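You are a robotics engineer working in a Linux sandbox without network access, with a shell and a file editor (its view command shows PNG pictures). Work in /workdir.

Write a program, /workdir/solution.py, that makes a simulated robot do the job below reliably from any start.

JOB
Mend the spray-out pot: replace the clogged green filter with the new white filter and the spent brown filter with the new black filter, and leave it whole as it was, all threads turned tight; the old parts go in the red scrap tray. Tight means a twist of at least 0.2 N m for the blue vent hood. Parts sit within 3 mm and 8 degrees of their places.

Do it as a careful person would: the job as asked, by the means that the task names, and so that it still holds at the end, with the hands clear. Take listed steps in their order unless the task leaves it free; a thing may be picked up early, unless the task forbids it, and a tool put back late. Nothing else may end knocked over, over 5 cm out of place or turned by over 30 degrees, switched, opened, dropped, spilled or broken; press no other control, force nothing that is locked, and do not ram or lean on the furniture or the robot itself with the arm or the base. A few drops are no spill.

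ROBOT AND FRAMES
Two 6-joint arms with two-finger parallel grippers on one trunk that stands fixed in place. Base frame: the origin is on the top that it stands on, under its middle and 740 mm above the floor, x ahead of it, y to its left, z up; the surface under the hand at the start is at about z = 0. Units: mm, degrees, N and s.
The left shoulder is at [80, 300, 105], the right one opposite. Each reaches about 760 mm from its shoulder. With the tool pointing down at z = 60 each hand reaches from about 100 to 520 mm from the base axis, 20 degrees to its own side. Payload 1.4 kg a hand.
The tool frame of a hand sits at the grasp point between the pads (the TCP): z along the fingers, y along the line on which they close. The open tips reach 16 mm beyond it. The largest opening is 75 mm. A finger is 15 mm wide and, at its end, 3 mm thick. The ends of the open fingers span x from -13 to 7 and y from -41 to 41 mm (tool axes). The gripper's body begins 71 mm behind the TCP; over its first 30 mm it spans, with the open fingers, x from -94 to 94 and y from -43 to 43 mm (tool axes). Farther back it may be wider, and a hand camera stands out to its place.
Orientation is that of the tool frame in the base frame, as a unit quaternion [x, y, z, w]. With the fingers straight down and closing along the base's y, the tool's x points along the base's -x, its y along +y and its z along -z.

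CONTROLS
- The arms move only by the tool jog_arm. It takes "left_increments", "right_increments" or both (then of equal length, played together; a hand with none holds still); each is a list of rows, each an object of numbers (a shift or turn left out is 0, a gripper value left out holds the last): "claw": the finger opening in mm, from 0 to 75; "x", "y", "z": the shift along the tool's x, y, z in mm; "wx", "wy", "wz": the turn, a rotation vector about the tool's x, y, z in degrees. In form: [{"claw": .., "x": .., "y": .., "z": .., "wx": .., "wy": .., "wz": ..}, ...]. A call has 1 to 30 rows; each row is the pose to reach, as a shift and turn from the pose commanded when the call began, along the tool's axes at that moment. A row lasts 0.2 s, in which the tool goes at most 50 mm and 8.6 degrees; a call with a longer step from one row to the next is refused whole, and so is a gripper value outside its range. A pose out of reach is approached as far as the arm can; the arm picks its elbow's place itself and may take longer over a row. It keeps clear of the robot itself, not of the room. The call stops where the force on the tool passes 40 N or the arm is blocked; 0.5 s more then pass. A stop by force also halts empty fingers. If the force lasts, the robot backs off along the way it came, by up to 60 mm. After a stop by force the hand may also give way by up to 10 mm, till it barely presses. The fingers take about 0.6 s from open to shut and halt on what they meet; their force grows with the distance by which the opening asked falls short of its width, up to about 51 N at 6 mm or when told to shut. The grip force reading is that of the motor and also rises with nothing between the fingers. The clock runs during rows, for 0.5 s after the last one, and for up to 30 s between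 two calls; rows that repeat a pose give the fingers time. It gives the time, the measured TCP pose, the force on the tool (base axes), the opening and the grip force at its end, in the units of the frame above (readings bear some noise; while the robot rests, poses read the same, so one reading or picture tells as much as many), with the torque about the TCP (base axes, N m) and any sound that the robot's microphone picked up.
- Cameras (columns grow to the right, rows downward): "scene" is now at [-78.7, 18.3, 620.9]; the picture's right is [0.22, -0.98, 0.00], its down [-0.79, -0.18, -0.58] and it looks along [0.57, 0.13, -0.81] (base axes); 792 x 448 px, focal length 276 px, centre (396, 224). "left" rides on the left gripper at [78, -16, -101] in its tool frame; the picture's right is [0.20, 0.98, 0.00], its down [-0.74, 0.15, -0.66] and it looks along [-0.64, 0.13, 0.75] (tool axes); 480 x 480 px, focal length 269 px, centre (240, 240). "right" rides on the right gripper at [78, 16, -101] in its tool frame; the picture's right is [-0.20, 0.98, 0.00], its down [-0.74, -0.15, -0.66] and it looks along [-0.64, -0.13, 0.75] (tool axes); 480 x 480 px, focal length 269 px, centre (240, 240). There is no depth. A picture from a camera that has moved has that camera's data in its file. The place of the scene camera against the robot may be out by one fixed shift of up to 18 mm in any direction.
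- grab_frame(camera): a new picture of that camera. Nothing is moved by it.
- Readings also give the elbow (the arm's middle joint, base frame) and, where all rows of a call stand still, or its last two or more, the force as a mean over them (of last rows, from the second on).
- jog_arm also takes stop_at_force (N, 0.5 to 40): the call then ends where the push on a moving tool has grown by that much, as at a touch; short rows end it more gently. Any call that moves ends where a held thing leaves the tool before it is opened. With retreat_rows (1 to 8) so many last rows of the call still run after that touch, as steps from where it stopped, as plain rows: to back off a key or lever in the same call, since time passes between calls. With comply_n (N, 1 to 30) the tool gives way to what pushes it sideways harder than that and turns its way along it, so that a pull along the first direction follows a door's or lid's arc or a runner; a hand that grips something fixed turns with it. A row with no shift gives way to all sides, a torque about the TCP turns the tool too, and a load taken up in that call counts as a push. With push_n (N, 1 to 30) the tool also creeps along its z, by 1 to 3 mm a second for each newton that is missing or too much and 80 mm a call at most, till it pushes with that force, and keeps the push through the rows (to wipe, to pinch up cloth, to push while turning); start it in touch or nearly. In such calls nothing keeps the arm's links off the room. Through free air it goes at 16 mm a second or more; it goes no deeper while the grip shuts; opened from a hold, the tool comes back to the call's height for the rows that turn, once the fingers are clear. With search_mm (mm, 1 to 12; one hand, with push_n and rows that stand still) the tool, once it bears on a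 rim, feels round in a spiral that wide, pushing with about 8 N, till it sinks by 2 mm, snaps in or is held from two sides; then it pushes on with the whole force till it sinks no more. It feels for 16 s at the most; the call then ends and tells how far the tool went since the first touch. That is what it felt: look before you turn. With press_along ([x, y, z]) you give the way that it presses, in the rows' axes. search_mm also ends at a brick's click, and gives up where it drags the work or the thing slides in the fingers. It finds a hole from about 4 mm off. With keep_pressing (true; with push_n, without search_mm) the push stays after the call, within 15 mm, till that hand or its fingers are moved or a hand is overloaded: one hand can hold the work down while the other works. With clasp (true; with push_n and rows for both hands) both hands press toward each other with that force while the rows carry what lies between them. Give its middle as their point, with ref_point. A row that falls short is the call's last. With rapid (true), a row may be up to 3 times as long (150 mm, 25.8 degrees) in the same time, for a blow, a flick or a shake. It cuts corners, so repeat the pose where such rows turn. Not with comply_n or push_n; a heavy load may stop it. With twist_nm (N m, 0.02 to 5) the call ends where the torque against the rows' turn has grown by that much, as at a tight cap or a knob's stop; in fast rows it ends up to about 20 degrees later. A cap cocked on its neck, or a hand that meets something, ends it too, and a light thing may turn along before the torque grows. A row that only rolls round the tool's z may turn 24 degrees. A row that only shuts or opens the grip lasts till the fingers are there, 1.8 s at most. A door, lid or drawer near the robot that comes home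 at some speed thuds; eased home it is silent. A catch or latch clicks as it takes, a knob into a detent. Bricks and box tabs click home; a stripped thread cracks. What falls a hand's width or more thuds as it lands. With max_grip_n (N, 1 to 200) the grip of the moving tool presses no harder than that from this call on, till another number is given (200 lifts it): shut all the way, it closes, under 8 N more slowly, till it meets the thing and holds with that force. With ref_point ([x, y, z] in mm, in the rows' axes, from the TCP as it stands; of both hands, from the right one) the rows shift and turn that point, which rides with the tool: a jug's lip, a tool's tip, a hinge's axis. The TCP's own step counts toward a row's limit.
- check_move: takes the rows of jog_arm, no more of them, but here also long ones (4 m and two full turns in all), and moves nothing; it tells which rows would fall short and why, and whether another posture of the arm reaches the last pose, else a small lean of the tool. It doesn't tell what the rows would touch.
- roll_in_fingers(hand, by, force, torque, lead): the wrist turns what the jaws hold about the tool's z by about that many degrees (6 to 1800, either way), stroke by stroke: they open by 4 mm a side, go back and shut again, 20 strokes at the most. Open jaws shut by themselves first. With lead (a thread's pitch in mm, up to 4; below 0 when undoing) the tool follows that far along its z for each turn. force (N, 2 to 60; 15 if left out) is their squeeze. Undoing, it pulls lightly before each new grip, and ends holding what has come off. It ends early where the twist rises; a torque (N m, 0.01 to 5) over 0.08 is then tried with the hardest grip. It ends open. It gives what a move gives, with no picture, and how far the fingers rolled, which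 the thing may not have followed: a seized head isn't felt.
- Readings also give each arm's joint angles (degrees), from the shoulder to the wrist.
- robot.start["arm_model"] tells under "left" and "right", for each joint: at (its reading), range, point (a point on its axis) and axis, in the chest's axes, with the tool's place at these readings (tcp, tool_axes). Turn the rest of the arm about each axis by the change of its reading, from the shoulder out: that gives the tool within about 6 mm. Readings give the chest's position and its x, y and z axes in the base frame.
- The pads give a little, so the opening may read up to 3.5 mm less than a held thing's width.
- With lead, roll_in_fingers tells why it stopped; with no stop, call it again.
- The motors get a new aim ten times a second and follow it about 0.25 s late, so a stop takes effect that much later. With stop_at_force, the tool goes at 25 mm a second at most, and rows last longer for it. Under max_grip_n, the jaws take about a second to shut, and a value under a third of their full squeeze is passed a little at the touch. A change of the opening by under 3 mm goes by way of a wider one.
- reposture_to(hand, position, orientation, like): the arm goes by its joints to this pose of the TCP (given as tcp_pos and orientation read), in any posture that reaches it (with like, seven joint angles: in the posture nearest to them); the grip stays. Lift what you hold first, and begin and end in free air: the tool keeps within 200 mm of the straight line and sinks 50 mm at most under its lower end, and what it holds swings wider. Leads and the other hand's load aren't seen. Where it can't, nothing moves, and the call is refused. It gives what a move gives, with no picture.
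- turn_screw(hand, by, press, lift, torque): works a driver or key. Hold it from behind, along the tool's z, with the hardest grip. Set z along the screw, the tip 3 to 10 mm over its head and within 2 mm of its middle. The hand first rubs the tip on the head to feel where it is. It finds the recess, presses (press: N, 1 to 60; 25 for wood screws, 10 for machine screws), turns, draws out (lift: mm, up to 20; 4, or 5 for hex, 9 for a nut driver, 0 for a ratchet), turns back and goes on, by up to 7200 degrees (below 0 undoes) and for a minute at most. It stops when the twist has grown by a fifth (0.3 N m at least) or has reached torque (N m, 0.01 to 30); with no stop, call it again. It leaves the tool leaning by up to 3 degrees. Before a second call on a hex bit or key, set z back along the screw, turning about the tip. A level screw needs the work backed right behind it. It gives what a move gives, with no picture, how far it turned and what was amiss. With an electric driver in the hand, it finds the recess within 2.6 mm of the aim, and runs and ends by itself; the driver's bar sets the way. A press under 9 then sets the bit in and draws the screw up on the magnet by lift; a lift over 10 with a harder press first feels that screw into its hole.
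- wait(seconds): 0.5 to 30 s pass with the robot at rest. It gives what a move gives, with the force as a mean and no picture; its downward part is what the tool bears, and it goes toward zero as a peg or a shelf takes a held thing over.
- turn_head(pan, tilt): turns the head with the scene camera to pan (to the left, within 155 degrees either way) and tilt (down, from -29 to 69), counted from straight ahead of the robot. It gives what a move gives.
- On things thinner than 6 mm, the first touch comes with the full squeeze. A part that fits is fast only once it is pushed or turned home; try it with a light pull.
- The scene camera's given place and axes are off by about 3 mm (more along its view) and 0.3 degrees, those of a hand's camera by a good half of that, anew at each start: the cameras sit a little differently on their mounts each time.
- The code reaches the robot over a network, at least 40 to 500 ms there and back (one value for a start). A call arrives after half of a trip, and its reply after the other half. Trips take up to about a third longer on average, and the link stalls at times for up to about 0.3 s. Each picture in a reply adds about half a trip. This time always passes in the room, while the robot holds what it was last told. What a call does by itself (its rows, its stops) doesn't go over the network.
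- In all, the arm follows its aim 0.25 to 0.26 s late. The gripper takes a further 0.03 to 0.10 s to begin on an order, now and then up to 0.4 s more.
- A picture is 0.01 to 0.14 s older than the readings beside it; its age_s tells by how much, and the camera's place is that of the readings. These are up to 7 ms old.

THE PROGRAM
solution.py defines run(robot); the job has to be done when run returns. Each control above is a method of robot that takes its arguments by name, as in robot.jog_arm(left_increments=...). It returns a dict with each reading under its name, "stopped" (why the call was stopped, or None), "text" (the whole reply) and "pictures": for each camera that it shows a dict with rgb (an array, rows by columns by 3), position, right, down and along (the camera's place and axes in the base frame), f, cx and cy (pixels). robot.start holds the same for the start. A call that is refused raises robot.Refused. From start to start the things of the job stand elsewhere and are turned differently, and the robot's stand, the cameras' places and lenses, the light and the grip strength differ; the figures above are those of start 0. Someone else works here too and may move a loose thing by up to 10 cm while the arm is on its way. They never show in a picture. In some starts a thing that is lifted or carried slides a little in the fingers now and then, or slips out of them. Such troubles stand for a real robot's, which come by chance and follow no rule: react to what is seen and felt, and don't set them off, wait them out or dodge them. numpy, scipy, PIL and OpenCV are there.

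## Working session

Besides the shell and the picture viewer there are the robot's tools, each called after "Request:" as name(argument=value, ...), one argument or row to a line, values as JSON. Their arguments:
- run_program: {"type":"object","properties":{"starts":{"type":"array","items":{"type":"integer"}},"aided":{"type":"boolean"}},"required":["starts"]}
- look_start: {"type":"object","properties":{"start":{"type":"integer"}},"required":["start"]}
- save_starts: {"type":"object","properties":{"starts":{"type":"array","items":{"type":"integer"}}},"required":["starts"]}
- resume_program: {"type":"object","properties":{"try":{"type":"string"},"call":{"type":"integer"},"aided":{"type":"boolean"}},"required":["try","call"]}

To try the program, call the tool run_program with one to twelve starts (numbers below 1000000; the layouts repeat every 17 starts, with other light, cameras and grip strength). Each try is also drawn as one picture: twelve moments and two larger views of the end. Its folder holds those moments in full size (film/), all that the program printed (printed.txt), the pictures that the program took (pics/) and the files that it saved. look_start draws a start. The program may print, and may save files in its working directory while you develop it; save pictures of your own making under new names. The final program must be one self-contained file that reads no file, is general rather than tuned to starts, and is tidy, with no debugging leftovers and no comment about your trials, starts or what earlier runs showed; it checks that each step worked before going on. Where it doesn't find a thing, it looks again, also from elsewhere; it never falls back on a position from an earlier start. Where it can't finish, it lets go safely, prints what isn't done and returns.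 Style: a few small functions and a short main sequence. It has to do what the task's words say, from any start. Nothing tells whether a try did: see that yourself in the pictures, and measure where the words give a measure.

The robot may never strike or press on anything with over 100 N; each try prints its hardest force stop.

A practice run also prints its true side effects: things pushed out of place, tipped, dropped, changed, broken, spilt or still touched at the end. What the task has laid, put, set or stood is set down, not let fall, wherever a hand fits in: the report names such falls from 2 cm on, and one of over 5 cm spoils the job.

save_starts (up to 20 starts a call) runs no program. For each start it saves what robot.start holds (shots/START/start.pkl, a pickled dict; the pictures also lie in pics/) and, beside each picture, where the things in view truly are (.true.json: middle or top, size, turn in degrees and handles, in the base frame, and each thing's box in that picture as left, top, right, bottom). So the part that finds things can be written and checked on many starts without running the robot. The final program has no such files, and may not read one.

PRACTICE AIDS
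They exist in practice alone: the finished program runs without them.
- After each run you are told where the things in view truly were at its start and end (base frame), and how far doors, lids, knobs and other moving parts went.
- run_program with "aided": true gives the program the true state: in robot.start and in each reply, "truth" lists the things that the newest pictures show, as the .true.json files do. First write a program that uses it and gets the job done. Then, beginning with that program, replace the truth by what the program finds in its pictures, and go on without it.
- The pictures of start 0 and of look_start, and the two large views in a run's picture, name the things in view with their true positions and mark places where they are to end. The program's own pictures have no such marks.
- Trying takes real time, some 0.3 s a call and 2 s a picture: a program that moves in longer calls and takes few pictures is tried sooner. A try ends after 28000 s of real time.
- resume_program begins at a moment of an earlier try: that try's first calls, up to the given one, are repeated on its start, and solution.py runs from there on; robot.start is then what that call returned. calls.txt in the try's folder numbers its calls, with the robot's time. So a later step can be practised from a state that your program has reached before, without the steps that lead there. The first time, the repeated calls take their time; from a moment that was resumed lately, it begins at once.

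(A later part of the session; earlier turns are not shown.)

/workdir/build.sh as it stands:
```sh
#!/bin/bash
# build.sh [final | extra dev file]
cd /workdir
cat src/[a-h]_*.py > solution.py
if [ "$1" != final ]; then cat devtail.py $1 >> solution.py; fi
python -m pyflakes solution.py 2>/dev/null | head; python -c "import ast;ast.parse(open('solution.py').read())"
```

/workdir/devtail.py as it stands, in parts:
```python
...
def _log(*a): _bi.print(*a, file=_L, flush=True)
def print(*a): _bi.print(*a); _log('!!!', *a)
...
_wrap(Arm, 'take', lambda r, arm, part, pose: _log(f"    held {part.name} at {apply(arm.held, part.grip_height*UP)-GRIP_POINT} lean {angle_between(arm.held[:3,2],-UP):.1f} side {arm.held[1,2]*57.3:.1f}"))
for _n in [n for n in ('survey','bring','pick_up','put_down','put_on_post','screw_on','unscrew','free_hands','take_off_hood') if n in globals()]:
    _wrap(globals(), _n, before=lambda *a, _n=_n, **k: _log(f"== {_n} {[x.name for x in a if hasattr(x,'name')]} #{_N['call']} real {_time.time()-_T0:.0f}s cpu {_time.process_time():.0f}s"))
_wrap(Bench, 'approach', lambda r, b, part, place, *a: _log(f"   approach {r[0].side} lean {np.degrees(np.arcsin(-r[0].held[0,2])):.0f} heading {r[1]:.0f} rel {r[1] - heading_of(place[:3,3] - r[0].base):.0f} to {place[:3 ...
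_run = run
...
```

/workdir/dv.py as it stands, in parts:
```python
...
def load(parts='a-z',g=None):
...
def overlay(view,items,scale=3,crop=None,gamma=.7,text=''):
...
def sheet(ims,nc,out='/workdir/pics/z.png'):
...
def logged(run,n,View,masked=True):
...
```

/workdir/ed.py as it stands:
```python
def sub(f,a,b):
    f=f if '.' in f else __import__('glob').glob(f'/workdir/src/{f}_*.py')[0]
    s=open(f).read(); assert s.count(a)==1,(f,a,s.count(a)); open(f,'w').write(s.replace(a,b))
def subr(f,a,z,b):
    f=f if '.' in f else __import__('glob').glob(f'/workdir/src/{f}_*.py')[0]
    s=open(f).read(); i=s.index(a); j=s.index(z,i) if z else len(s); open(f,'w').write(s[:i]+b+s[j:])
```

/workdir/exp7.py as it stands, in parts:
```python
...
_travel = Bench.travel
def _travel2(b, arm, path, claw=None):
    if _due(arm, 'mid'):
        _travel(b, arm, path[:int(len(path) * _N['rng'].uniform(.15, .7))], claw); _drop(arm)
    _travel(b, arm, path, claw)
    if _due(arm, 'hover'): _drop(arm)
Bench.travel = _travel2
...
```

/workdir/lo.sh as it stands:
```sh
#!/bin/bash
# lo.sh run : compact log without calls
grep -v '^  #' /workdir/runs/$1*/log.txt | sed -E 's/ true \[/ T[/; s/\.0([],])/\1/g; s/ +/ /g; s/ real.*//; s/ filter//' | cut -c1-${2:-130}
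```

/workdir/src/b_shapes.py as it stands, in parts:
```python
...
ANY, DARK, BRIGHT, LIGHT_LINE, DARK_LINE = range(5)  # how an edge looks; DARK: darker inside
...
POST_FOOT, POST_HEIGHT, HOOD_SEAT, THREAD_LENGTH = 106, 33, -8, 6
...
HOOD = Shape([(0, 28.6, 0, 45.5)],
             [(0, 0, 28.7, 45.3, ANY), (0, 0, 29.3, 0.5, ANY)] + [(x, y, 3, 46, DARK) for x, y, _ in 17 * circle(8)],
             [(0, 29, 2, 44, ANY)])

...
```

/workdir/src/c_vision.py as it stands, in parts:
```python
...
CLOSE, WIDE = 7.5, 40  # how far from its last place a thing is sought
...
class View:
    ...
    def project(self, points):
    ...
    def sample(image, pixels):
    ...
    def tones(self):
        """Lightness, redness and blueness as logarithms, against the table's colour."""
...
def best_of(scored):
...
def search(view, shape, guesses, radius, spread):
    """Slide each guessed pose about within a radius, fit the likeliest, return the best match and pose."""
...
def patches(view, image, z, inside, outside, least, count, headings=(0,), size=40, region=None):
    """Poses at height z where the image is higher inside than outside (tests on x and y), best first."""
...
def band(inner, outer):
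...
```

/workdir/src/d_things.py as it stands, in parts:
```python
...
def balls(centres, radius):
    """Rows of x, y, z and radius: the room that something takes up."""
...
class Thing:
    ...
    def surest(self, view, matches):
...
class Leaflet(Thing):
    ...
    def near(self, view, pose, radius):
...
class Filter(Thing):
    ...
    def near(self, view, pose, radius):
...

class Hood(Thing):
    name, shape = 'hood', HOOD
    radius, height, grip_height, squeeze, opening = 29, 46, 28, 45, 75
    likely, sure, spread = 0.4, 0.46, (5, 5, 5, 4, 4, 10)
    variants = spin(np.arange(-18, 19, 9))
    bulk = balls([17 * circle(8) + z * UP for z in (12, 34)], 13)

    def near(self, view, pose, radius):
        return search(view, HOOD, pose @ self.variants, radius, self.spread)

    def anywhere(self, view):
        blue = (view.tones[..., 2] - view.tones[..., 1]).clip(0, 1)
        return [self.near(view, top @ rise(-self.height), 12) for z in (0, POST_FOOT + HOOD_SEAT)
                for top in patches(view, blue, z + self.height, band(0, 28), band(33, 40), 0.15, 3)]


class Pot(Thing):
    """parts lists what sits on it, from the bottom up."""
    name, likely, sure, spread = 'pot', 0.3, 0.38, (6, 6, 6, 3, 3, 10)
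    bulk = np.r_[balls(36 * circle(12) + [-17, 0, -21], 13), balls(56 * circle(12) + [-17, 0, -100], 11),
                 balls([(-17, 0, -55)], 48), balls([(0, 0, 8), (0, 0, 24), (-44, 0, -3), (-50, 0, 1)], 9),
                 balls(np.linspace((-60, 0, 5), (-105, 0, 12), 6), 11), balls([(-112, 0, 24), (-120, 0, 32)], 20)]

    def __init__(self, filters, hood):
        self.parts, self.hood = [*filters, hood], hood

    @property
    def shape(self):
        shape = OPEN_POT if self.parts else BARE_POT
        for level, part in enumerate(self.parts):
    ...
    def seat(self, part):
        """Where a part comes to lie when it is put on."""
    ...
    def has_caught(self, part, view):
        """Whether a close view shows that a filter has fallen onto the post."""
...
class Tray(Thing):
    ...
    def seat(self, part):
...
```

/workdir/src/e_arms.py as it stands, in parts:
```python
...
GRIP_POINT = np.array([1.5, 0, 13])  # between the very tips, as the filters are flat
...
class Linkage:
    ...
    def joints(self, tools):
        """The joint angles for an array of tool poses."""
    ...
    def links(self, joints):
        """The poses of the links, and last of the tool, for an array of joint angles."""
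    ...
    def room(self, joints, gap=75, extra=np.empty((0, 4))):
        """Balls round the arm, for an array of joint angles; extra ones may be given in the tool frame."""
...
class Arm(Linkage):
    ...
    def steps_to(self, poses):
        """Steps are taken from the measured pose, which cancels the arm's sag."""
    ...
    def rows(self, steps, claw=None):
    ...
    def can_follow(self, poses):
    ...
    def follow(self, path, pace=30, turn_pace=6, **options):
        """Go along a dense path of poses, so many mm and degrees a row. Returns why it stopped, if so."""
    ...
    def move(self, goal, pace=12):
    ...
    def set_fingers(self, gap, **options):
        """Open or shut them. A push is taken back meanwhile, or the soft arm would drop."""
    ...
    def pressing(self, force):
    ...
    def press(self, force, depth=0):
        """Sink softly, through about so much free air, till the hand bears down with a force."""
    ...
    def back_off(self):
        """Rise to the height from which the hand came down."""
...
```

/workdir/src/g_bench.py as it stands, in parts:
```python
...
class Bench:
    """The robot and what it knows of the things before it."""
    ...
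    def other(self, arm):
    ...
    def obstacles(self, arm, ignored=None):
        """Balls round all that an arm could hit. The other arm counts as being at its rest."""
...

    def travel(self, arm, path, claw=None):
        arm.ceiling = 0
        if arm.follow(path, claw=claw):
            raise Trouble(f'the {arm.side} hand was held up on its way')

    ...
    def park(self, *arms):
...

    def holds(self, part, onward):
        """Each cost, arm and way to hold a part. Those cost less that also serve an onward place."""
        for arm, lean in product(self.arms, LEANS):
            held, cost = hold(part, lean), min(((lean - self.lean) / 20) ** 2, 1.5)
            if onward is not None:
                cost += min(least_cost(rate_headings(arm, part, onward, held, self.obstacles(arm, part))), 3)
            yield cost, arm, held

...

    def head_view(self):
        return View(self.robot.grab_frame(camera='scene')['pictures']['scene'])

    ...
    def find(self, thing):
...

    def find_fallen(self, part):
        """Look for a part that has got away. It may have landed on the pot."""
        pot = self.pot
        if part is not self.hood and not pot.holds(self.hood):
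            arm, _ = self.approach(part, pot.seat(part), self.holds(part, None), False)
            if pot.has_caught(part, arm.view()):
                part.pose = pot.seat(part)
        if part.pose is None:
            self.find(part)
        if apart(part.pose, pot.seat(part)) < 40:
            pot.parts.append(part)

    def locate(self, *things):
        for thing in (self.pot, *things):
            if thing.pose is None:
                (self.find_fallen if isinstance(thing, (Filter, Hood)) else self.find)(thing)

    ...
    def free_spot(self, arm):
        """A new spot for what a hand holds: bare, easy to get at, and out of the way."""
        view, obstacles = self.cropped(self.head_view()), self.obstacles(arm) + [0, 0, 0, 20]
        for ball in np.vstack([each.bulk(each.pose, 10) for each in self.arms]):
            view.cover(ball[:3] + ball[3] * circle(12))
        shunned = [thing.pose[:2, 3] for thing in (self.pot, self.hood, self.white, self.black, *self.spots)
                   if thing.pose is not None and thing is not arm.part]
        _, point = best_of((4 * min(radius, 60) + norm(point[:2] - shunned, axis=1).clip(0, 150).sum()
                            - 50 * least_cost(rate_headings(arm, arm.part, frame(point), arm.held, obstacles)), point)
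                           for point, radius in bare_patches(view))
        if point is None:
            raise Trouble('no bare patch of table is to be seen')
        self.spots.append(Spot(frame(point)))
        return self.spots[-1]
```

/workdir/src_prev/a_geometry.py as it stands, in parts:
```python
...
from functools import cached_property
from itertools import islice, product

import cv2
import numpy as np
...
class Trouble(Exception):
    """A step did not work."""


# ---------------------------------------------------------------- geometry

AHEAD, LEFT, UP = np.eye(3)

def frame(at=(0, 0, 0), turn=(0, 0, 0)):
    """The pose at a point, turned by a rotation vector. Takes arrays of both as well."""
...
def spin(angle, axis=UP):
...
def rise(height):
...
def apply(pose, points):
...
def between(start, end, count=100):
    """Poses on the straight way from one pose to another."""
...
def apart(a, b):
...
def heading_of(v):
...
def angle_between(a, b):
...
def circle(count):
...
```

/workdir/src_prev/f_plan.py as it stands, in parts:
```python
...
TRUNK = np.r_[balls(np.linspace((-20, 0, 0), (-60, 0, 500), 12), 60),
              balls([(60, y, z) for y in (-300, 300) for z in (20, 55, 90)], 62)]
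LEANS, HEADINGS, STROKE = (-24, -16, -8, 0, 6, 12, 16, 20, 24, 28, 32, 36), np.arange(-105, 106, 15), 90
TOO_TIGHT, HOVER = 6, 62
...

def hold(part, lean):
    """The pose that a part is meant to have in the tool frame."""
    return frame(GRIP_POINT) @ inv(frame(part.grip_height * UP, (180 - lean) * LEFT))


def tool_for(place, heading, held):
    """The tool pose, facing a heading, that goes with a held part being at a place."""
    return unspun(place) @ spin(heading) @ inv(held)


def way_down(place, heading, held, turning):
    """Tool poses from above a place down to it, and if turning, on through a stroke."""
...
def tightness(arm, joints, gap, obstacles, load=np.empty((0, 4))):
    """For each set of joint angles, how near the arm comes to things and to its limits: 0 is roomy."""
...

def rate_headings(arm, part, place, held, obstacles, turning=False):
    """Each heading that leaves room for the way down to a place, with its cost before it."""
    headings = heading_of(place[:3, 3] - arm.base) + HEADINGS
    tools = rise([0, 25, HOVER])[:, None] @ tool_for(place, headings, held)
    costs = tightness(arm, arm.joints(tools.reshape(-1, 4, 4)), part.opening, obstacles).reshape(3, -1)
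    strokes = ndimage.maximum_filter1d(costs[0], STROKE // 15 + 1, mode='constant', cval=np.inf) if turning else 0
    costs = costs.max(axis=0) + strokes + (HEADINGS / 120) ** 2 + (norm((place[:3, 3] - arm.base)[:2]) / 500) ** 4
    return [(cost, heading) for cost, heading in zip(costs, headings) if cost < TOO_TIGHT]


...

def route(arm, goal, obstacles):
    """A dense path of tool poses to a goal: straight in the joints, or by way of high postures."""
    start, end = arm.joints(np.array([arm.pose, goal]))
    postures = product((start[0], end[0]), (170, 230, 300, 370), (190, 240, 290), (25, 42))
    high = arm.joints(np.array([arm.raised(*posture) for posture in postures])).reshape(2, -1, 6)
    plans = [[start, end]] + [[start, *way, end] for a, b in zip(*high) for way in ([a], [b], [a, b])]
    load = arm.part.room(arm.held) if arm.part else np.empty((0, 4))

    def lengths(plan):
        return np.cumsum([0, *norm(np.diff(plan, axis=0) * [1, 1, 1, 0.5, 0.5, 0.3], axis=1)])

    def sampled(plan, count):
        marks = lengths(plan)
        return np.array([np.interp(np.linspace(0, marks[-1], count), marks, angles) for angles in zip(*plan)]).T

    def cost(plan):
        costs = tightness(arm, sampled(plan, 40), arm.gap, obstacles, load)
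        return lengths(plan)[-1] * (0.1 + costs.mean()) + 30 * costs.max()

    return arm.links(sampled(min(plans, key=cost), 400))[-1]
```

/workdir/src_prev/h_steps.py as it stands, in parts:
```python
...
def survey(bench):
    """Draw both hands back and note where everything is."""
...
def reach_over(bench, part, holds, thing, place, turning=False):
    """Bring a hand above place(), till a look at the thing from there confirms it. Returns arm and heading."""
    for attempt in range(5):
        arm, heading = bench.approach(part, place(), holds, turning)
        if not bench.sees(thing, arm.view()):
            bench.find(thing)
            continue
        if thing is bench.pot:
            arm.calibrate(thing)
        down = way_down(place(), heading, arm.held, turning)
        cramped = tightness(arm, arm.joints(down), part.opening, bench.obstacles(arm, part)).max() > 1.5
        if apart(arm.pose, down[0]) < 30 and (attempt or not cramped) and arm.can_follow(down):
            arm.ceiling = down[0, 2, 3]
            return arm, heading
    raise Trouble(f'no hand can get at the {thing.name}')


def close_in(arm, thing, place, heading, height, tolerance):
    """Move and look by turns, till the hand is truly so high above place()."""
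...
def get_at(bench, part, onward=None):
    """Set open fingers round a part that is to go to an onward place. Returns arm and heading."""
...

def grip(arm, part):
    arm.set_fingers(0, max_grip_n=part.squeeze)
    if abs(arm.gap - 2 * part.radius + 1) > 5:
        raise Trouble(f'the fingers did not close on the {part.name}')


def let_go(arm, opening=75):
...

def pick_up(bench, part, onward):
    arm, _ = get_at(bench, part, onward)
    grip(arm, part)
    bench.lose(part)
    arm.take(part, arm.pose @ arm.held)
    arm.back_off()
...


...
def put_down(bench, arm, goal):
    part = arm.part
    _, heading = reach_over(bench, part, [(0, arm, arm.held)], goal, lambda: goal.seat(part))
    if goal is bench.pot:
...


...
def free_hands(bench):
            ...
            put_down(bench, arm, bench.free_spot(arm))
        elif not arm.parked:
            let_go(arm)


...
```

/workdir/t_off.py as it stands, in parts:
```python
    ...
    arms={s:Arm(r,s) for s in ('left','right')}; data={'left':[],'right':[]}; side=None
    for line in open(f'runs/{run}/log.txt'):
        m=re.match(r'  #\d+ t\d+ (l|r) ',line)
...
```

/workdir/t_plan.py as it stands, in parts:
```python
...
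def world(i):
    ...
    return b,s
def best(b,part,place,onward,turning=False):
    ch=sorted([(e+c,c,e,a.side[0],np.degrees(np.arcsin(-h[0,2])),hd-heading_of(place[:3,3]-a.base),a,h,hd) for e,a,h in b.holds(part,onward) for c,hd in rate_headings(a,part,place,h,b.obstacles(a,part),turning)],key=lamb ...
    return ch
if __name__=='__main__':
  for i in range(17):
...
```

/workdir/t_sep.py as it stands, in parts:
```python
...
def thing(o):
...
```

View /workdir/pics/z.png

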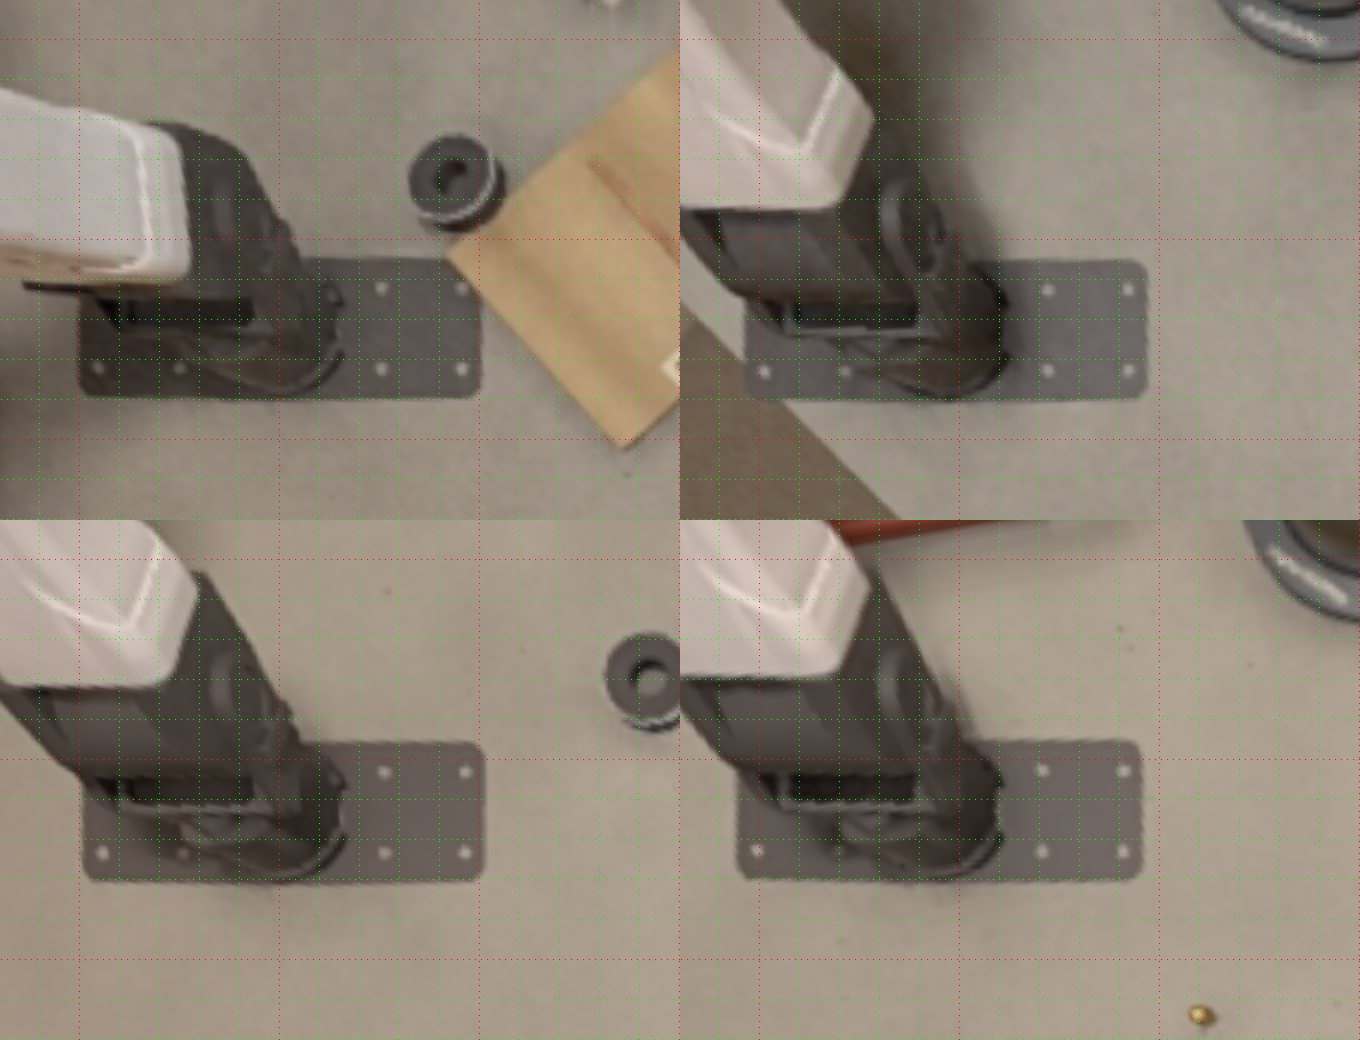

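```bash
cd /workdir; export OMP_NUM_THREADS=1 OPENBLAS_NUM_THREADS=1; python - <<'E'
from ed import *
sub('f','''              balls([(60, y, z) for y in (-300, 300) for z in (20, 55, 90)], 62)]''','''              balls([(60, y, z) for y in (-300, 300) for z in (20, 55, 90)], 62),
              balls([(60, y, 0) for y in (-365, -235, 235, 365)], 52)]  # the post, the arms' bases and their plates''')
E
cat > t_tmp.py <<'E'
from t_plan import *
b,s=world(16)
b.hood.pose=frame((120,-80,0)); b.pot.parts=[]; b.white.pose=b.pot.pose
part=b.black
for at in [(125,204,4),(120,207,4),(127,216,6)]:
  place=frame(at,(-9.6,11.6,0))
  for arm in b.arms[:1]:
    print(at,arm.side)
    for lean in LEANS:
      held=hold(part,lean); hs=heading_of(place[:3,3]-arm.base)+HEADINGS
      tools=rise([0,25,HOVER])[:,None]@tool_for(place,hs,held)
      c=tightness(arm,arm.joints(tools.reshape(-1,4,4)),64,b.obstacles(arm,part)).reshape(3,-1).max(0)
      if c.min()<6: print(f'{lean:4d}',' '.join(f'{x:4.1f}' if x<8 else '   .' for x in c))
print('    ',' '.join(f'{x:4d}' for x in HEADINGS))
E
python t_tmp.py; ./lo.sh 025_start373 200 | grep -A400 "at \[.*125.4 202.7\|v54 " | grep -B70 -m1 "v56" | grep check | sed -E 's/.*lean/lean/; s/n2[0-9] \(//; s/the arm would meet the robot.s//; s/ and.*//' | sort -k4,4n -k2,2n | awk '{printf "%s/%s:%s%s ", $4,$2,$6,$(NF-1)}'
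```

```text
(125, 204, 4) left
 -24    .    .    .    .    .  7.8  4.1    .    .    .    .    .    .    .    .
 -16    .    .    .    .    .  7.9  4.8    .    .    .    .    .    .    .    .
  12    .    .    .    .    .    .    .    .    .    .  6.9  4.6  6.5    .    .
  16    .    .    .    .    .    .    .    .    .    .  5.7  2.8  4.9    .    .
  20    .    .    .    .    .    .    .    .    .    .  6.1  2.4  4.6    .    .
  24    .    .    .    .    .    .    .    .    .    .    .  3.6  5.2    .    .
(120, 207, 4) left
  12    .    .    .    .    .    .    .    .    .    .  7.4  5.0    .    .    .
  16    .    .    .    .    .    .    .    .    .    .  7.2  3.9    .    .    .
  20    .    .    .    .    .    .    .    .    .    .    .  4.4    .    .    .
(127, 216, 6) left
  16    .    .    .    .    .    .    .    .    .    .  7.9  4.5  5.9    .    .
  20    .    .    .    .    .    .    .    .    .    .    .  4.0  5.3    .    .
  24    .    .    .    .    .    .    .    .    .    .    .  5.7  5.9    .    .
     -105  -90  -75  -60  -45  -30  -15    0   15   30   45   60   75   90  105
-92/22:21:22.0 -91/10:21:22.0 -91/16:21:24.0 -90/3:21:23.0 -90/6:21:25.0 -89/14:21:26.0 -88/10:20:8.0 -86/15:20:6.0 -80/27:20:10.0 -78/21:20:9.0 -76/10:21:22.0 -76/16:21:26.0 -76/22:21:31.0 -75/4:21:22.0 -75/7:21:23.0 -75/15:21:25.0 -64/31:19:3.0 -64/35:20:10.0 -61/6:21:20.0 -61/10:21:22.0 -61/10:21:22.0 -61/16:21:22.0 -61/17:(row25.0 -61/17:21:24.0 -60/21:21:28.0 -60/25:21:33.0 -47/13:21:21.0 -47/19:21:22.0 -47/27:21:35.0 -46/8:21:21.0 -46/10:21:20.0 -45/15:21:21.0 -45/20:21:22.0 -43/39:21:39.0 -42/43:20:12.0 -33/15:21:19.0 -32/6:21:18.0 -32/10:21:19.0 -19/15:21:13.0 46/13:21:14.0 60/7:21:32.0 61/11:21:39.0 61/15:20:5.0 61/15:21:39.0 62/19:20:6.0 63/23:20:9.0 63/27:20:12.0 74/6:21:37.0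 75/10:21:39.0 75/12:20:9.0 76/14:21:37.0 76/18:20:6.0 77/22:20:5.0 77/26:20:7.0 84/22:20:6.0 89/6:21:25.0 89/10:21:26.0 90/14:21:27.0 90/18:21:24.0 90/22:21:24.0 91/26:21:25.0 96/39:20:17.0 98/31:20:15.0 100/23:20:9.0 104/11:21:24.0 104/15:21:25.0 104/19:21:24.0 
```

```bash
cd /workdir; cat > exp8.py <<'E'
def dev_run(robot):
    import re
    b = Bench(robot); survey(b); arm = b.arms[0]
    def low(x, y, heading, lean, claw):
        held = hold(b.black, lean); goal = tool_for(frame((x, y, 0)), heading, held)
        down = rise(np.arange(110, -1, -10)) @ goal
        j = arm.joints(np.array([arm.pose, down[0]])); path = arm.links(np.linspace(j[0], j[1], 12))[-1][1:-1]
        t = robot.check_move(**arm.rows(arm.steps_to(np.r_[path, down]), claw))['text']
        if 'every row' in t: return '  .'
        m = re.search(r'\(row (\d+): (.*?); short by ([\d.]+)', t)
        r = int(m[1]) - 11
        return '  ?' if r < 0 else '  j' if 'body' not in m[2] else f'{110 - 10 * r + float(m[3]):3.0f}'
    for heading, lean, claw in ((0, 0, 64), (-90, 0, 64), (0, 0, 0), (-90, -16, 0)):
        _log('EXP', heading, lean, claw)
        for x in (160, 145, 135, 125, 115, 105, 90, 60):
            _log('EXP', f'{x:3d}', *[low(x, y, heading, lean, claw) for y in (240, 220, 205, 190, 175, 160, 145)])
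E
./build.sh exp8.py
```

```text
(no output)
```

Request:
run_program(
  starts=[0],
  aided=true,
)

```text
start 0: the program ran to its end; ended at 56 s after 228 calls; force stops 0; side effects: none; picture: runs/026_start0/film.png
truly, at the start (base frame, mm): spray-out pot middle [298.0, 1.0, 71.0], turned -112.0 degrees; white filter middle [339.0, 387.0, 8.0], turned -113.0 degrees; black filter middle [302.0, 286.0, 15.0], turned -75.0 degrees; blue vent hood middle [283.0, -34.0, 121.0], turned -112.0 degrees; scrap tray top [307.0, -239.0, 4.0], turned -105.0 degrees; red scrap tray middle [307.0, -239.0, 11.0], turned -105.0 degrees; red bead middle [318.0, -458.0, 7.0], turned -89.0 degrees; filter board middle [224.0, 218.0, 7.0], turned -97.0 degrees; spray-out pot leaflet middle [545.0, -26.0, 133.0], turned -86.0 degrees
truly, at the end (base frame, mm): spray-out pot middle [298.0, 1.0, 71.0], turned -112.0 degrees; white filter middle [339.0, 387.0, 8.0], turned -113.0 degrees; black filter middle [302.0, 286.0, 15.0], turned -75.0 degrees; blue vent hood middle [283.0, -34.0, 121.0], turned -112.0 degrees; scrap tray top [307.0, -239.0, 4.0], turned -105.0 degrees; red scrap tray middle [307.0, -239.0, 11.0], turned -105.0 degrees; filter board middle [224.0, 218.0, 7.0], turned -97.0 degrees; red bead middle [318.0, -458.0, 7.0], turned -89.0 degrees; spray-out pot leaflet middle [545.0, -26.0, 133.0], turned -86.0 degrees; brass key peg middle [-42.0, -118.0, 11.0], turned -89.0 degrees
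```

```bash
cd /workdir; grep -h EXP runs/026*/log.txt; tail -3 runs/026*/log.txt | cut -c1-200
```

```text
EXP 0 0 64
EXP 160   .   .   .   .   .   .   .
EXP 145   .   .   .   .   .   .   .
EXP 135   .   .   .   .   .   .   .
EXP 125 111  67   .   .   .   .   .
EXP 115 122 115  71   .   .   .   .
EXP 105   ? 123 110  59  56  11   .
EXP  90   ?   ? 123  81  56  56  21
EXP  60   ?   ?   ? 107  56  56  56
EXP -90 0 64
EXP 160  48   .   .   .   .   .   .
EXP 145  89  51  26   5   .   .   .
EXP 135 113  56  56  40  32   .   .
EXP 125 117  61  60  56  44  25   .
EXP 115 121  67  67  61  50  36   .
EXP 105 123  81  74  65  55  44  11
EXP  90 123  97  86  71  63  51  32
EXP  60   j 105  92  78  63  49  26
EXP 0 0 0
EXP 160   .   .   .   .   .   .   .
EXP 145   .   .   .   .   .   .   .
EXP 135   .   .   .   .   .   .   .
EXP 125 111  67   .   .   .   .   .
EXP 115 122 115  71   .   .   .   .
EXP 105   ? 123 110  59  56  11   .
EXP  90   ?   ? 123  81  56  56  21
EXP  60   ?   ?   ? 107  56  56  56
EXP -90 -16 0
EXP 160   .   .   .   .   .   .   .
EXP 145  52  48   4   .   .   .   .
EXP 135   j  59  56   .   .   .   .
EXP 125   j   j  59  55   .   .   .
EXP 115   ?   j  59  56   .   .   .
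EXP 105   ?   j   j  58   .   .   .
EXP  90   ?   j   j  58  15   .   9
EXP  60   ?   ?   j  36  12   8  40
EXP  90   ?   j   j  58  15   .   9
EXP  60   ?   ?   j  36  12   8  40
end real 177s cpu 41s
```

```bash
cd /workdir; rm -rf src_prev; cp -r src src_prev; python - <<'E'
from ed import *
sub('a','''    """A step did not work."""
''','''    """A step did not work."""


class Cramped(Trouble):
    """There is no room for the hand."""
''')
sub('a','from itertools import islice, product\n','from itertools import islice, product\nfrom typing import NamedTuple\n')
sub('f','balls([(60, y, 0) for y in (-365, -235, 235, 365)], 52)]','balls([(60, y, 10) for y in (-365, -235, 235, 365)], 50)]')
subr('f','def hold(part, lean)','def tool_for','''class Hold(NamedTuple):
    """A way to hold a part: held is its pose in the tool frame, gap the opening that the fingers need."""
    arm: Arm
    held: np.ndarray
    gap: float
    cost: float = 0


def in_hand(height, lean, sideways=0):
    """The pose of a part in the frame of a leaning tool, whose tips are so high on the part's axis."""
    return frame(GRIP_POINT) @ inv(rise(height) @ spin(sideways, AHEAD) @ spin(180 - lean, LEFT))


''')
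subr('f','def rate_headings','def route','''def rate_headings(hold, place, obstacles, turning=False):
    """Each heading that leaves room for the way down to a place, with its cost before it."""
    arm = hold.arm
    headings = heading_of(place[:3, 3] - arm.base) + HEADINGS
    tools = rise([0, 25, HOVER])[:, None] @ tool_for(place, headings, hold.held)
    costs = tightness(arm, arm.joints(tools.reshape(-1, 4, 4)), hold.gap, obstacles).reshape(3, -1)
    strokes = ndimage.maximum_filter1d(costs[0], STROKE // 15 + 1, mode='constant', cval=np.inf) if turning else 0
    costs = costs.max(axis=0) + strokes + (HEADINGS / 120) ** 2 + (norm((place[:3, 3] - arm.base)[:2]) / 500) ** 4
    return [(cost, heading) for cost, heading in zip(costs, headings) if cost < TOO_TIGHT]


def least_cost(hold, place, obstacles):
    return min(rate_headings(hold, place, obstacles), default=[2 * TOO_TIGHT])[0]


''')
subr('g','    def holds(self, part, onward)','    def head_view','''    def holds(self, part, onward=None):
        """The ways to grip a part. Those cost less that also serve an onward place."""
        for arm, lean in product(self.arms, LEANS):
            hold = Hold(arm, in_hand(part.grip_height, lean), part.opening)
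            later = 0 if onward is None else min(least_cost(hold, onward, self.obstacles(arm, part)), 3)
            yield hold._replace(cost=min(((lean - self.lean) / 20) ** 2, 1.5) + later)

    def approach(self, part, place, holds, turning=False, rough=False):
        """Take a hand to above a place, in the roomiest way that the robot allows. Returns arm and heading.

        To a rough place it also goes without a way down, as a closer look may tell of more room.
        """
        choices = [(hold.cost + cost, hold, heading) for hold in holds
                   for cost, heading in rate_headings(hold, place, self.obstacles(hold.arm, part), turning)]
        choices.sort(key=lambda choice: choice[0])
        for checked, (_, (arm, held, gap, _), heading) in product((None, 1)[:1 + rough], choices[:60]):
            self.park(self.other(arm))
            if not arm.part and abs(arm.gap - gap) > 3:
                arm.set_fingers(gap)
            down = way_down(place, heading, held, turning)
            path = route(arm, down[0], self.obstacles(arm))
            if arm.can_follow(np.r_[path[20::20], down[:checked]]):
                self.travel(arm, path)
                arm.held = held
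                return arm, heading
        raise Cramped(f'there is no room for a hand with the {part.name}')

''')
sub('g','''    def travel(self, arm, path, claw=None):
        arm.ceiling = 0
        if arm.follow(path, claw=claw):''','''    def travel(self, arm, path):
        arm.ceiling = 0
        if arm.follow(path):''')
subr('g','    def find_fallen','    def locate','''    def find_fallen(self, part):
        """Look for a part that has got away. A filter may have slid down the post or be stuck on its top."""
        pot = self.pot
        if part is not self.hood and not pot.holds(self.hood):
            view = self.approach(part, pot.seat(part), self.holds(part))[0].view()
            if pot.has_caught(part, view):
                part.pose = pot.seat(part)
                return pot.parts.append(part)
            _, part.pose = part.surest(view, [part.near(view, pot.pose @ rise(POST_HEIGHT - 8), WIDE)])
        if part.pose is None:
            self.find(part)
        if part is self.hood and apart(part.pose, pot.seat(part)) < 40:
            pot.parts.append(part)

''')
sub('g','''- 50 * least_cost(rate_headings(arm, arm.part, frame(point), arm.held, obstacles)), point)''','''- 50 * least_cost(Hold(arm, arm.held, arm.part.opening), frame(point), obstacles), point)''')
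sub('h','''bench.approach(part, place(), holds, turning)''','''bench.approach(part, place(), holds, turning, rough=attempt == 0)''')
sub('h','''tightness(arm, arm.joints(down), part.opening, bench.obstacles(arm, part))''','''tightness(arm, arm.joints(down), arm.gap, bench.obstacles(arm, part))''')
sub('h','''    raise Trouble(f'no hand can get at the {thing.name}')''','''    raise Cramped(f'no hand can get at the {thing.name}')''')
sub('h','[(0, arm, arm.held)]','[Hold(arm, arm.held, part.opening)]')
subr('h','def pick_up','    grip(arm, part)\n    bench.lose','''def draw_out(bench, part):
    """Set shut fingers on a part that lies too close to something, and slide it to where there is most room."""
    hooks = [Hold(arm, in_hand(part.height, lean, sideways), 0)
             for arm, lean, sideways in product(bench.arms, (-15, 0, 15), (-45, -30, -15, 15, 30, 45))]
    arm, heading = reach_over(bench, part, hooks, part, lambda: part.pose)
    close_in(arm, part, lambda: part.pose, heading, 20, 3)
    arm.move(tool_for(part.pose @ rise(3), heading, arm.held))
    arm.press(3, 6)

    def cost(shift):
        grips = (least_cost(Hold(each, in_hand(part.grip_height, 20), part.opening), shift @ part.pose,
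                            bench.obstacles(each, part)) for each in bench.arms)
        return min(grips) + tightness(arm, arm.joints(shift @ arm.pose[None]), 0, bench.obstacles(arm, part))[0]

    shift = min(frame(45 * circle(12)), key=cost)
    arm.follow(between(arm.pose, shift @ arm.pose), 3, **arm.pressing(3))
    part.pose = shift @ part.pose
    arm.back_off()


def pick_up(bench, part, onward):
    try:
        arm, _ = get_at(bench, part, onward)
    except Cramped:
        if bench.pot.holds(part):
            raise
        draw_out(bench, part)
        arm, _ = get_at(bench, part, onward)
''')
sub('devtail.py','''lambda r, b, part, place, *a: _log(f"   approach {r[0].side} lean {np.degrees(np.arcsin(-r[0].held[0,2])):.0f}''','''lambda r, b, part, place, *a, **k: _log(f"   approach {r[0].side} lean {np.degrees(np.arctan2(-r[0].held[0,2],-r[0].held[2,2])):.0f} side {np.degrees(np.arcsin(r[0].held[1,2])):.0f}''')
sub('devtail.py',"('survey',","('survey','draw_out','tip_up',")
sub('exp7.py','def _travel2(b, arm, path, claw=None):','def _travel2(b, arm, path):')
sub('exp7.py',"))], claw); _drop","))]); _drop")
sub('exp7.py',"_travel(b, arm, path, claw)\n","_travel(b, arm, path)\n")
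subr('t_plan.py','def best(','if __name__','''def best(b,part,place,onward,turning=False,holds=None):
    return sorted([(h.cost+c,c,h.cost,h.arm.side[0],np.degrees(np.arcsin(-h.held[0,2])),hd-heading_of(place[:3,3]-h.arm.base),h.arm,h.held,hd) for h in holds or b.holds(part,onward) for c,hd in rate_headings(h,place,b.obstacles(h.arm,part),turning)],key=lambda x:x[0])
''')
E
grep -n "claw" src/*.py; export OMP_NUM_THREADS=1 OPENBLAS_NUM_THREADS=1; cat > t_tmp.py <<'E'
from t_plan import *
for lay,p in ((16,frame((125,206,4),(-9.6,11.6,0))),(16,frame((115,218,4),(-9.6,11.6,0))),(10,frame((348,73,0))),(10,frame((330,72,0))),(16,frame((290,100,0))),(13,frame((153,256,0)))):
    b,s=world(lay); b.hood.pose=None; b.pot.parts=[]; b.white.pose=b.pot.pose; part=b.black; part.pose=p
    hooks = [Hold(arm, in_hand(part.height, lean, sideways), 0) for arm, lean, sideways in product(b.arms, (-15, 0, 15), (-45, -30, -15, 15, 30, 45))]
    print(lay,p[:3,3],'grip',[f'{c[1]:.1f} {c[3]} {c[4]:.0f} {c[5]:.0f}' for c in best(b,part,p,None)[:2]])
    print('    hook',[f'{c[1]:.1f} {c[3]} l{c[4]:.0f} s{np.degrees(np.arcsin(c[7][1,2])):.0f} r{c[5]:.0f}' for c in best(b,part,p,None,holds=hooks)[:6]])
E
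python t_tmp.py
```

```text
src/e_arms.py:117:    def rows(self, steps, claw=None):
src/e_arms.py:118:        fingers = {} if claw is None else {'claw': claw}
src/e_arms.py:125:    def send(self, poses, claw=None, **options):
src/e_arms.py:128:        self.read(self.robot.jog_arm(**self.rows(steps, claw), **options))
16 [125. 206.   4.] grip ['3.2 l 20 60', '3.3 l 16 60']
    hook ['0.2 l l0 s45 r15', '0.3 l l-11 s45 r0', '0.3 l l13 s30 r45', '0.7 l l11 s45 r30', '0.8 l l-14 s-15 r-45', '0.9 l l0 s45 r30']
16 [115. 218.   4.] grip []
    hook ['0.7 l l13 s30 r45', '0.7 l l13 s30 r60', '0.8 l l14 s15 r60', '0.9 l l0 s30 r30', '1.0 l l-14 s-15 r-45', '1.0 l l0 s45 r30']
10 [348.  73.   0.] grip []
    hook ['1.7 l l0 s-45 r45', '1.9 l l11 s-45 r30', '2.1 l l11 s-45 r15', '2.5 l l0 s-45 r60', '2.8 l l11 s-45 r45', '2.9 l l-11 s-45 r75']
10 [330.  72.   0.] grip []
    hook ['1.6 l l-11 s45 r-90', '1.7 l l-11 s45 r-105', '1.9 l l-11 s-45 r60', '2.1 l l-11 s-45 r75', '2.2 l l-11 s-45 r90', '2.2 l l0 s45 r-75']
16 [290. 100.   0.] grip []
    hook []
13 [153. 256.   0.] grip ['0.3 l -16 45', '0.4 l -16 60']
    hook ['0.1 l l0 s15 r45', '0.2 l l-14 s15 r30', '0.3 l l0 s30 r15', '0.3 l l0 s-15 r-60', '0.3 l l0 s15 r60', '0.3 l l-14 s15 r45']
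```

```bash
cd /workdir; export OMP_NUM_THREADS=1 OPENBLAS_NUM_THREADS=1; python - <<'E'
from ed import *
sub('h','''        elif not arm.parked:
            let_go(arm)
''','''        elif not arm.parked:
            let_go(arm, 75 if arm.gap > 5 else 0)
''')
from dv import *
load('a-h',globals())
import re
cases=[];ims=[]
for st in (223,227,228,229,236,224):
    run=f'023_start{st}'; seen={}
    for l in open(f'runs/{run}/log.txt'):
        m=re.match(r'    v(\d+) #\d+ (NO )?hood m=(\S+).* true (\[.*?\]) yaw (\S+) tilt (\d+)',l)
        if m and int(m[6])>45: seen.setdefault((m[4],m[6]),[]).append(int(m[1]))
    for (c,tilt),vs in seen.items():
        c=np.array(eval(c)); k=0
        for n in sorted(set(vs))[:13]:
            v,d=logged(run,n,View); p=v.project(c)
            if (p>25).all() and (p<np.array(v.grey.shape[::-1])-25).all() and v.sample(v.free,p[None])[0]>0 and v.sample(v.tones,p[None])[0,2]>.1:
                cases.append((run,n,c,int(tilt))); k+=1
                if k<=3: ims.append(overlay(v,[],2,(p[0]-50,p[1]-50,p[0]+50,p[1]+50),text=f'{st} v{n} t{tilt}'))
pickle.dump(cases,open('lying.pkl','wb')); print(len(cases),len(ims)); sheet(ims,6)
print(d['truth']['blue vent hood'])
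E
```

```text
61 21
{'name': 'blue vent hood', 'centre': [-30.0, 198.0, 23.0], 'size': [58.0, 58.0, 46.0], 'yaw': -36.0, 'tilt': 180, 'foot_top_z': [0.0, 46.0]}
```

View /workdir/pics/z.png

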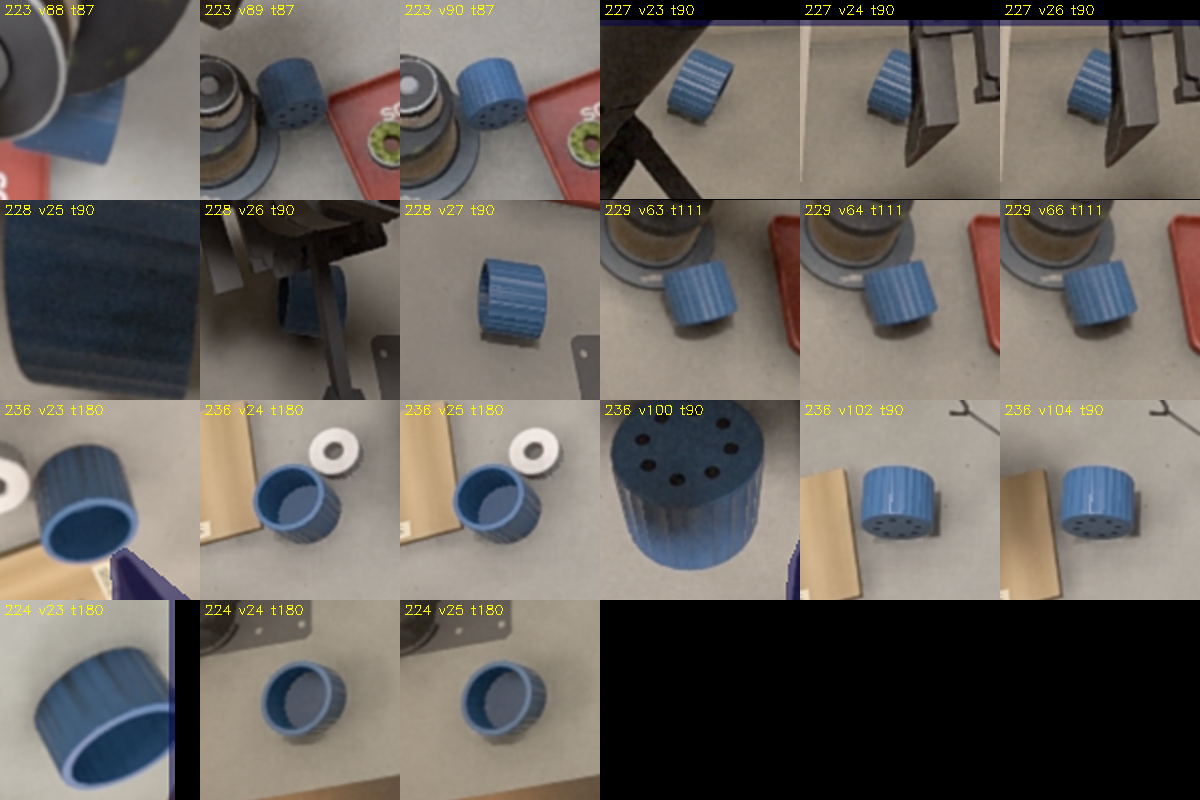

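```bash
cd /workdir; export OMP_NUM_THREADS=1 OPENBLAS_NUM_THREADS=1; python - <<'E'
from ed import *
sub('b','''             [(0, 0, 28.7, 45.3, ANY), (0, 0, 29.3, 0.5, ANY)] + [(x, y, 3, 46, DARK) for x, y, _ in 17 * circle(8)],
''','''             [(0, 0, 28.7, 45.3, ANY), (0, 0, 29.3, 0.5, ANY), (0, 0, 25, 0, BRIGHT)]
             + [(x, y, 3, 46, DARK) for x, y, _ in 17 * circle(8)],
''')
subr('d','class Hood(Thing)','class Pot(Thing)','''class Hood(Thing):
    name, shape = 'hood', HOOD
    radius, height, grip_height, squeeze, opening = 29, 46, 28, 45, 75
    likely, sure, spread = 0.4, 0.46, (5, 5, 5, 4, 4, 10)
    variants = spin(np.arange(-18, 19, 9))
    bulk = balls([17 * circle(8) + z * UP for z in (12, 34)], 13)
    flip = rise(height) @ spin(180, LEFT)
    fallen = frame(turn=[*(90 * circle(18)), 180 * LEFT]) @ rise(-height / 2)

    def near(self, view, pose, radius):
        """Lying on its side, it looks much the same either way round."""
        match, found = search(view, HOOD, pose @ self.variants, radius, self.spread)
        if radius > CLOSE and abs(found[2, 2]) < 0.7:
            flipped = search(view, HOOD, found @ self.flip @ self.variants, CLOSE, self.spread)
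            return flipped if flipped[0] > match + 0.03 else (match, found)
        return match, found

    def anywhere(self, view):
        blue = (view.tones[..., 2] - view.tones[..., 1]).clip(0, 1)

        def blobs(z):
            return patches(view, blue, z, band(0, 28), band(33, 40), 0.15, 3)

        guesses = [top @ rise(-self.height) for z in (0, POST_FOOT + HOOD_SEAT) for top in blobs(z + self.height)]
        guesses += [search(view, HOOD, middle @ self.fallen, 12, self.spread)[1] for middle in blobs(self.radius)]
        return [self.near(view, guess, 12) for guess in guesses]


''')
E
cat > t_ly.py <<'E'
from dv import *
load('a-h',globals())
ims=[];t=time.time();res=[]
for run,n,c,tilt in pickle.load(open('lying.pkl','rb'))[::int(sys.argv[1])]:
    v,d=logged(run,n,View); hand=v.grey.shape[1]<500
    if hand: v.depths=(-20,0,20)
    h=Hood(); ms=h.anywhere(v); m,p=best_of(ms)
    if p is None: print(run[-3:],n,'none'); continue
    up=max([a for a,b in ms if b[2,2]>.7],default=0)
    mid=apply(p,23*UP); print(run[-3:],n,'H' if hand else 'S',f'm {m:.2f} up {up:.2f} tilt {angle_between(p[:3,2],UP):.0f}/{tilt} hd {heading_of(p[:3,2]):.0f} err {norm(mid-c):.0f}',end=' | ' if len(ims)%2==0 else '\n')
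    q=v.project(c); r=60 if hand else 40; ims.append(cv2.resize(overlay(v,[(HOOD,p)],2,(q[0]-r,q[1]-r,q[0]+r,q[1]+r)),(160,160))); cv2.putText(ims[-1],f'{run[-3:]} {n} {m:.2f}',(2,12),0,.45,(0,255,255))
sheet(ims,8); print(time.time()-t)
E
python t_ly.py 2
```

```text
223 88 H m 0.38 up 0.35 tilt 93/87 hd 23 err 310 | 223 90 S m 0.75 up 0.39 tilt 87/87 hd -153 err 12
223 94 S m 0.71 up 0.40 tilt 86/87 hd -153 err 12 | 223 96 S m 0.74 up 0.40 tilt 87/87 hd -153 err 12
223 100 S m 0.73 up 0.41 tilt 87/87 hd -153 err 12 | 227 24 S m 0.44 up 0.41 tilt 80/90 hd -33 err 12
227 27 none
227 30 S m 0.43 up 0.41 tilt 80/90 hd -33 err 12 | 227 33 H m 0.64 up 0.33 tilt 90/90 hd 51 err 16
228 26 S m 0.45 up 0.44 tilt 88/90 hd -97 err 7 | 228 65 H m 0.22 up 0.18 tilt 91/90 hd -8 err 6
228 68 S m 0.74 up 0.48 tilt 91/90 hd -98 err 13 | 228 70 H m 0.21 up 0.18 tilt 173/90 hd -127 err 18
228 73 H m 0.39 up 0.23 tilt 86/90 hd 107 err 201 | 229 63 S m 0.42 up 0.33 tilt 91/111 hd 22 err 8
229 66 S m 0.45 up 0.45 tilt 1/111 hd 152 err 267 | 229 69 H m 0.34 up 0.31 tilt 92/111 hd -170 err 44
229 72 S m 0.46 up 0.46 tilt 1/111 hd 132 err 268 | 236 23 H m 0.70 up 0.38 tilt 179/180 hd 178 err 12
236 25 S m 0.74 up 0.42 tilt 180/180 hd -86 err 16 | 236 29 S m 0.46 up 0.42 tilt 87/180 hd -93 err 434
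236 33 S m 0.74 up 0.42 tilt 180/180 hd -105 err 15 | 236 100 H m 0.80 up 0.30 tilt 88/90 hd 161 err 11
236 104 S m 0.67 up 0.41 tilt 91/90 hd 165 err 11 | 236 106 S m 0.43 up 0.41 tilt 93/90 hd -16 err 11
236 108 S m 0.71 up 0.42 tilt 91/90 hd 166 err 12 | 236 112 S m 0.70 up 0.42 tilt 91/90 hd 166 err 12
224 24 none
224 27 S m 0.41 up 0.41 tilt 5/180 hd 97 err 582 | 224 31 S m 0.41 up 0.41 tilt 5/180 hd 94 err 582
224 35 S m 0.37 up 0.37 tilt 6/180 hd 98 err 578 | 174.88025856018066
```

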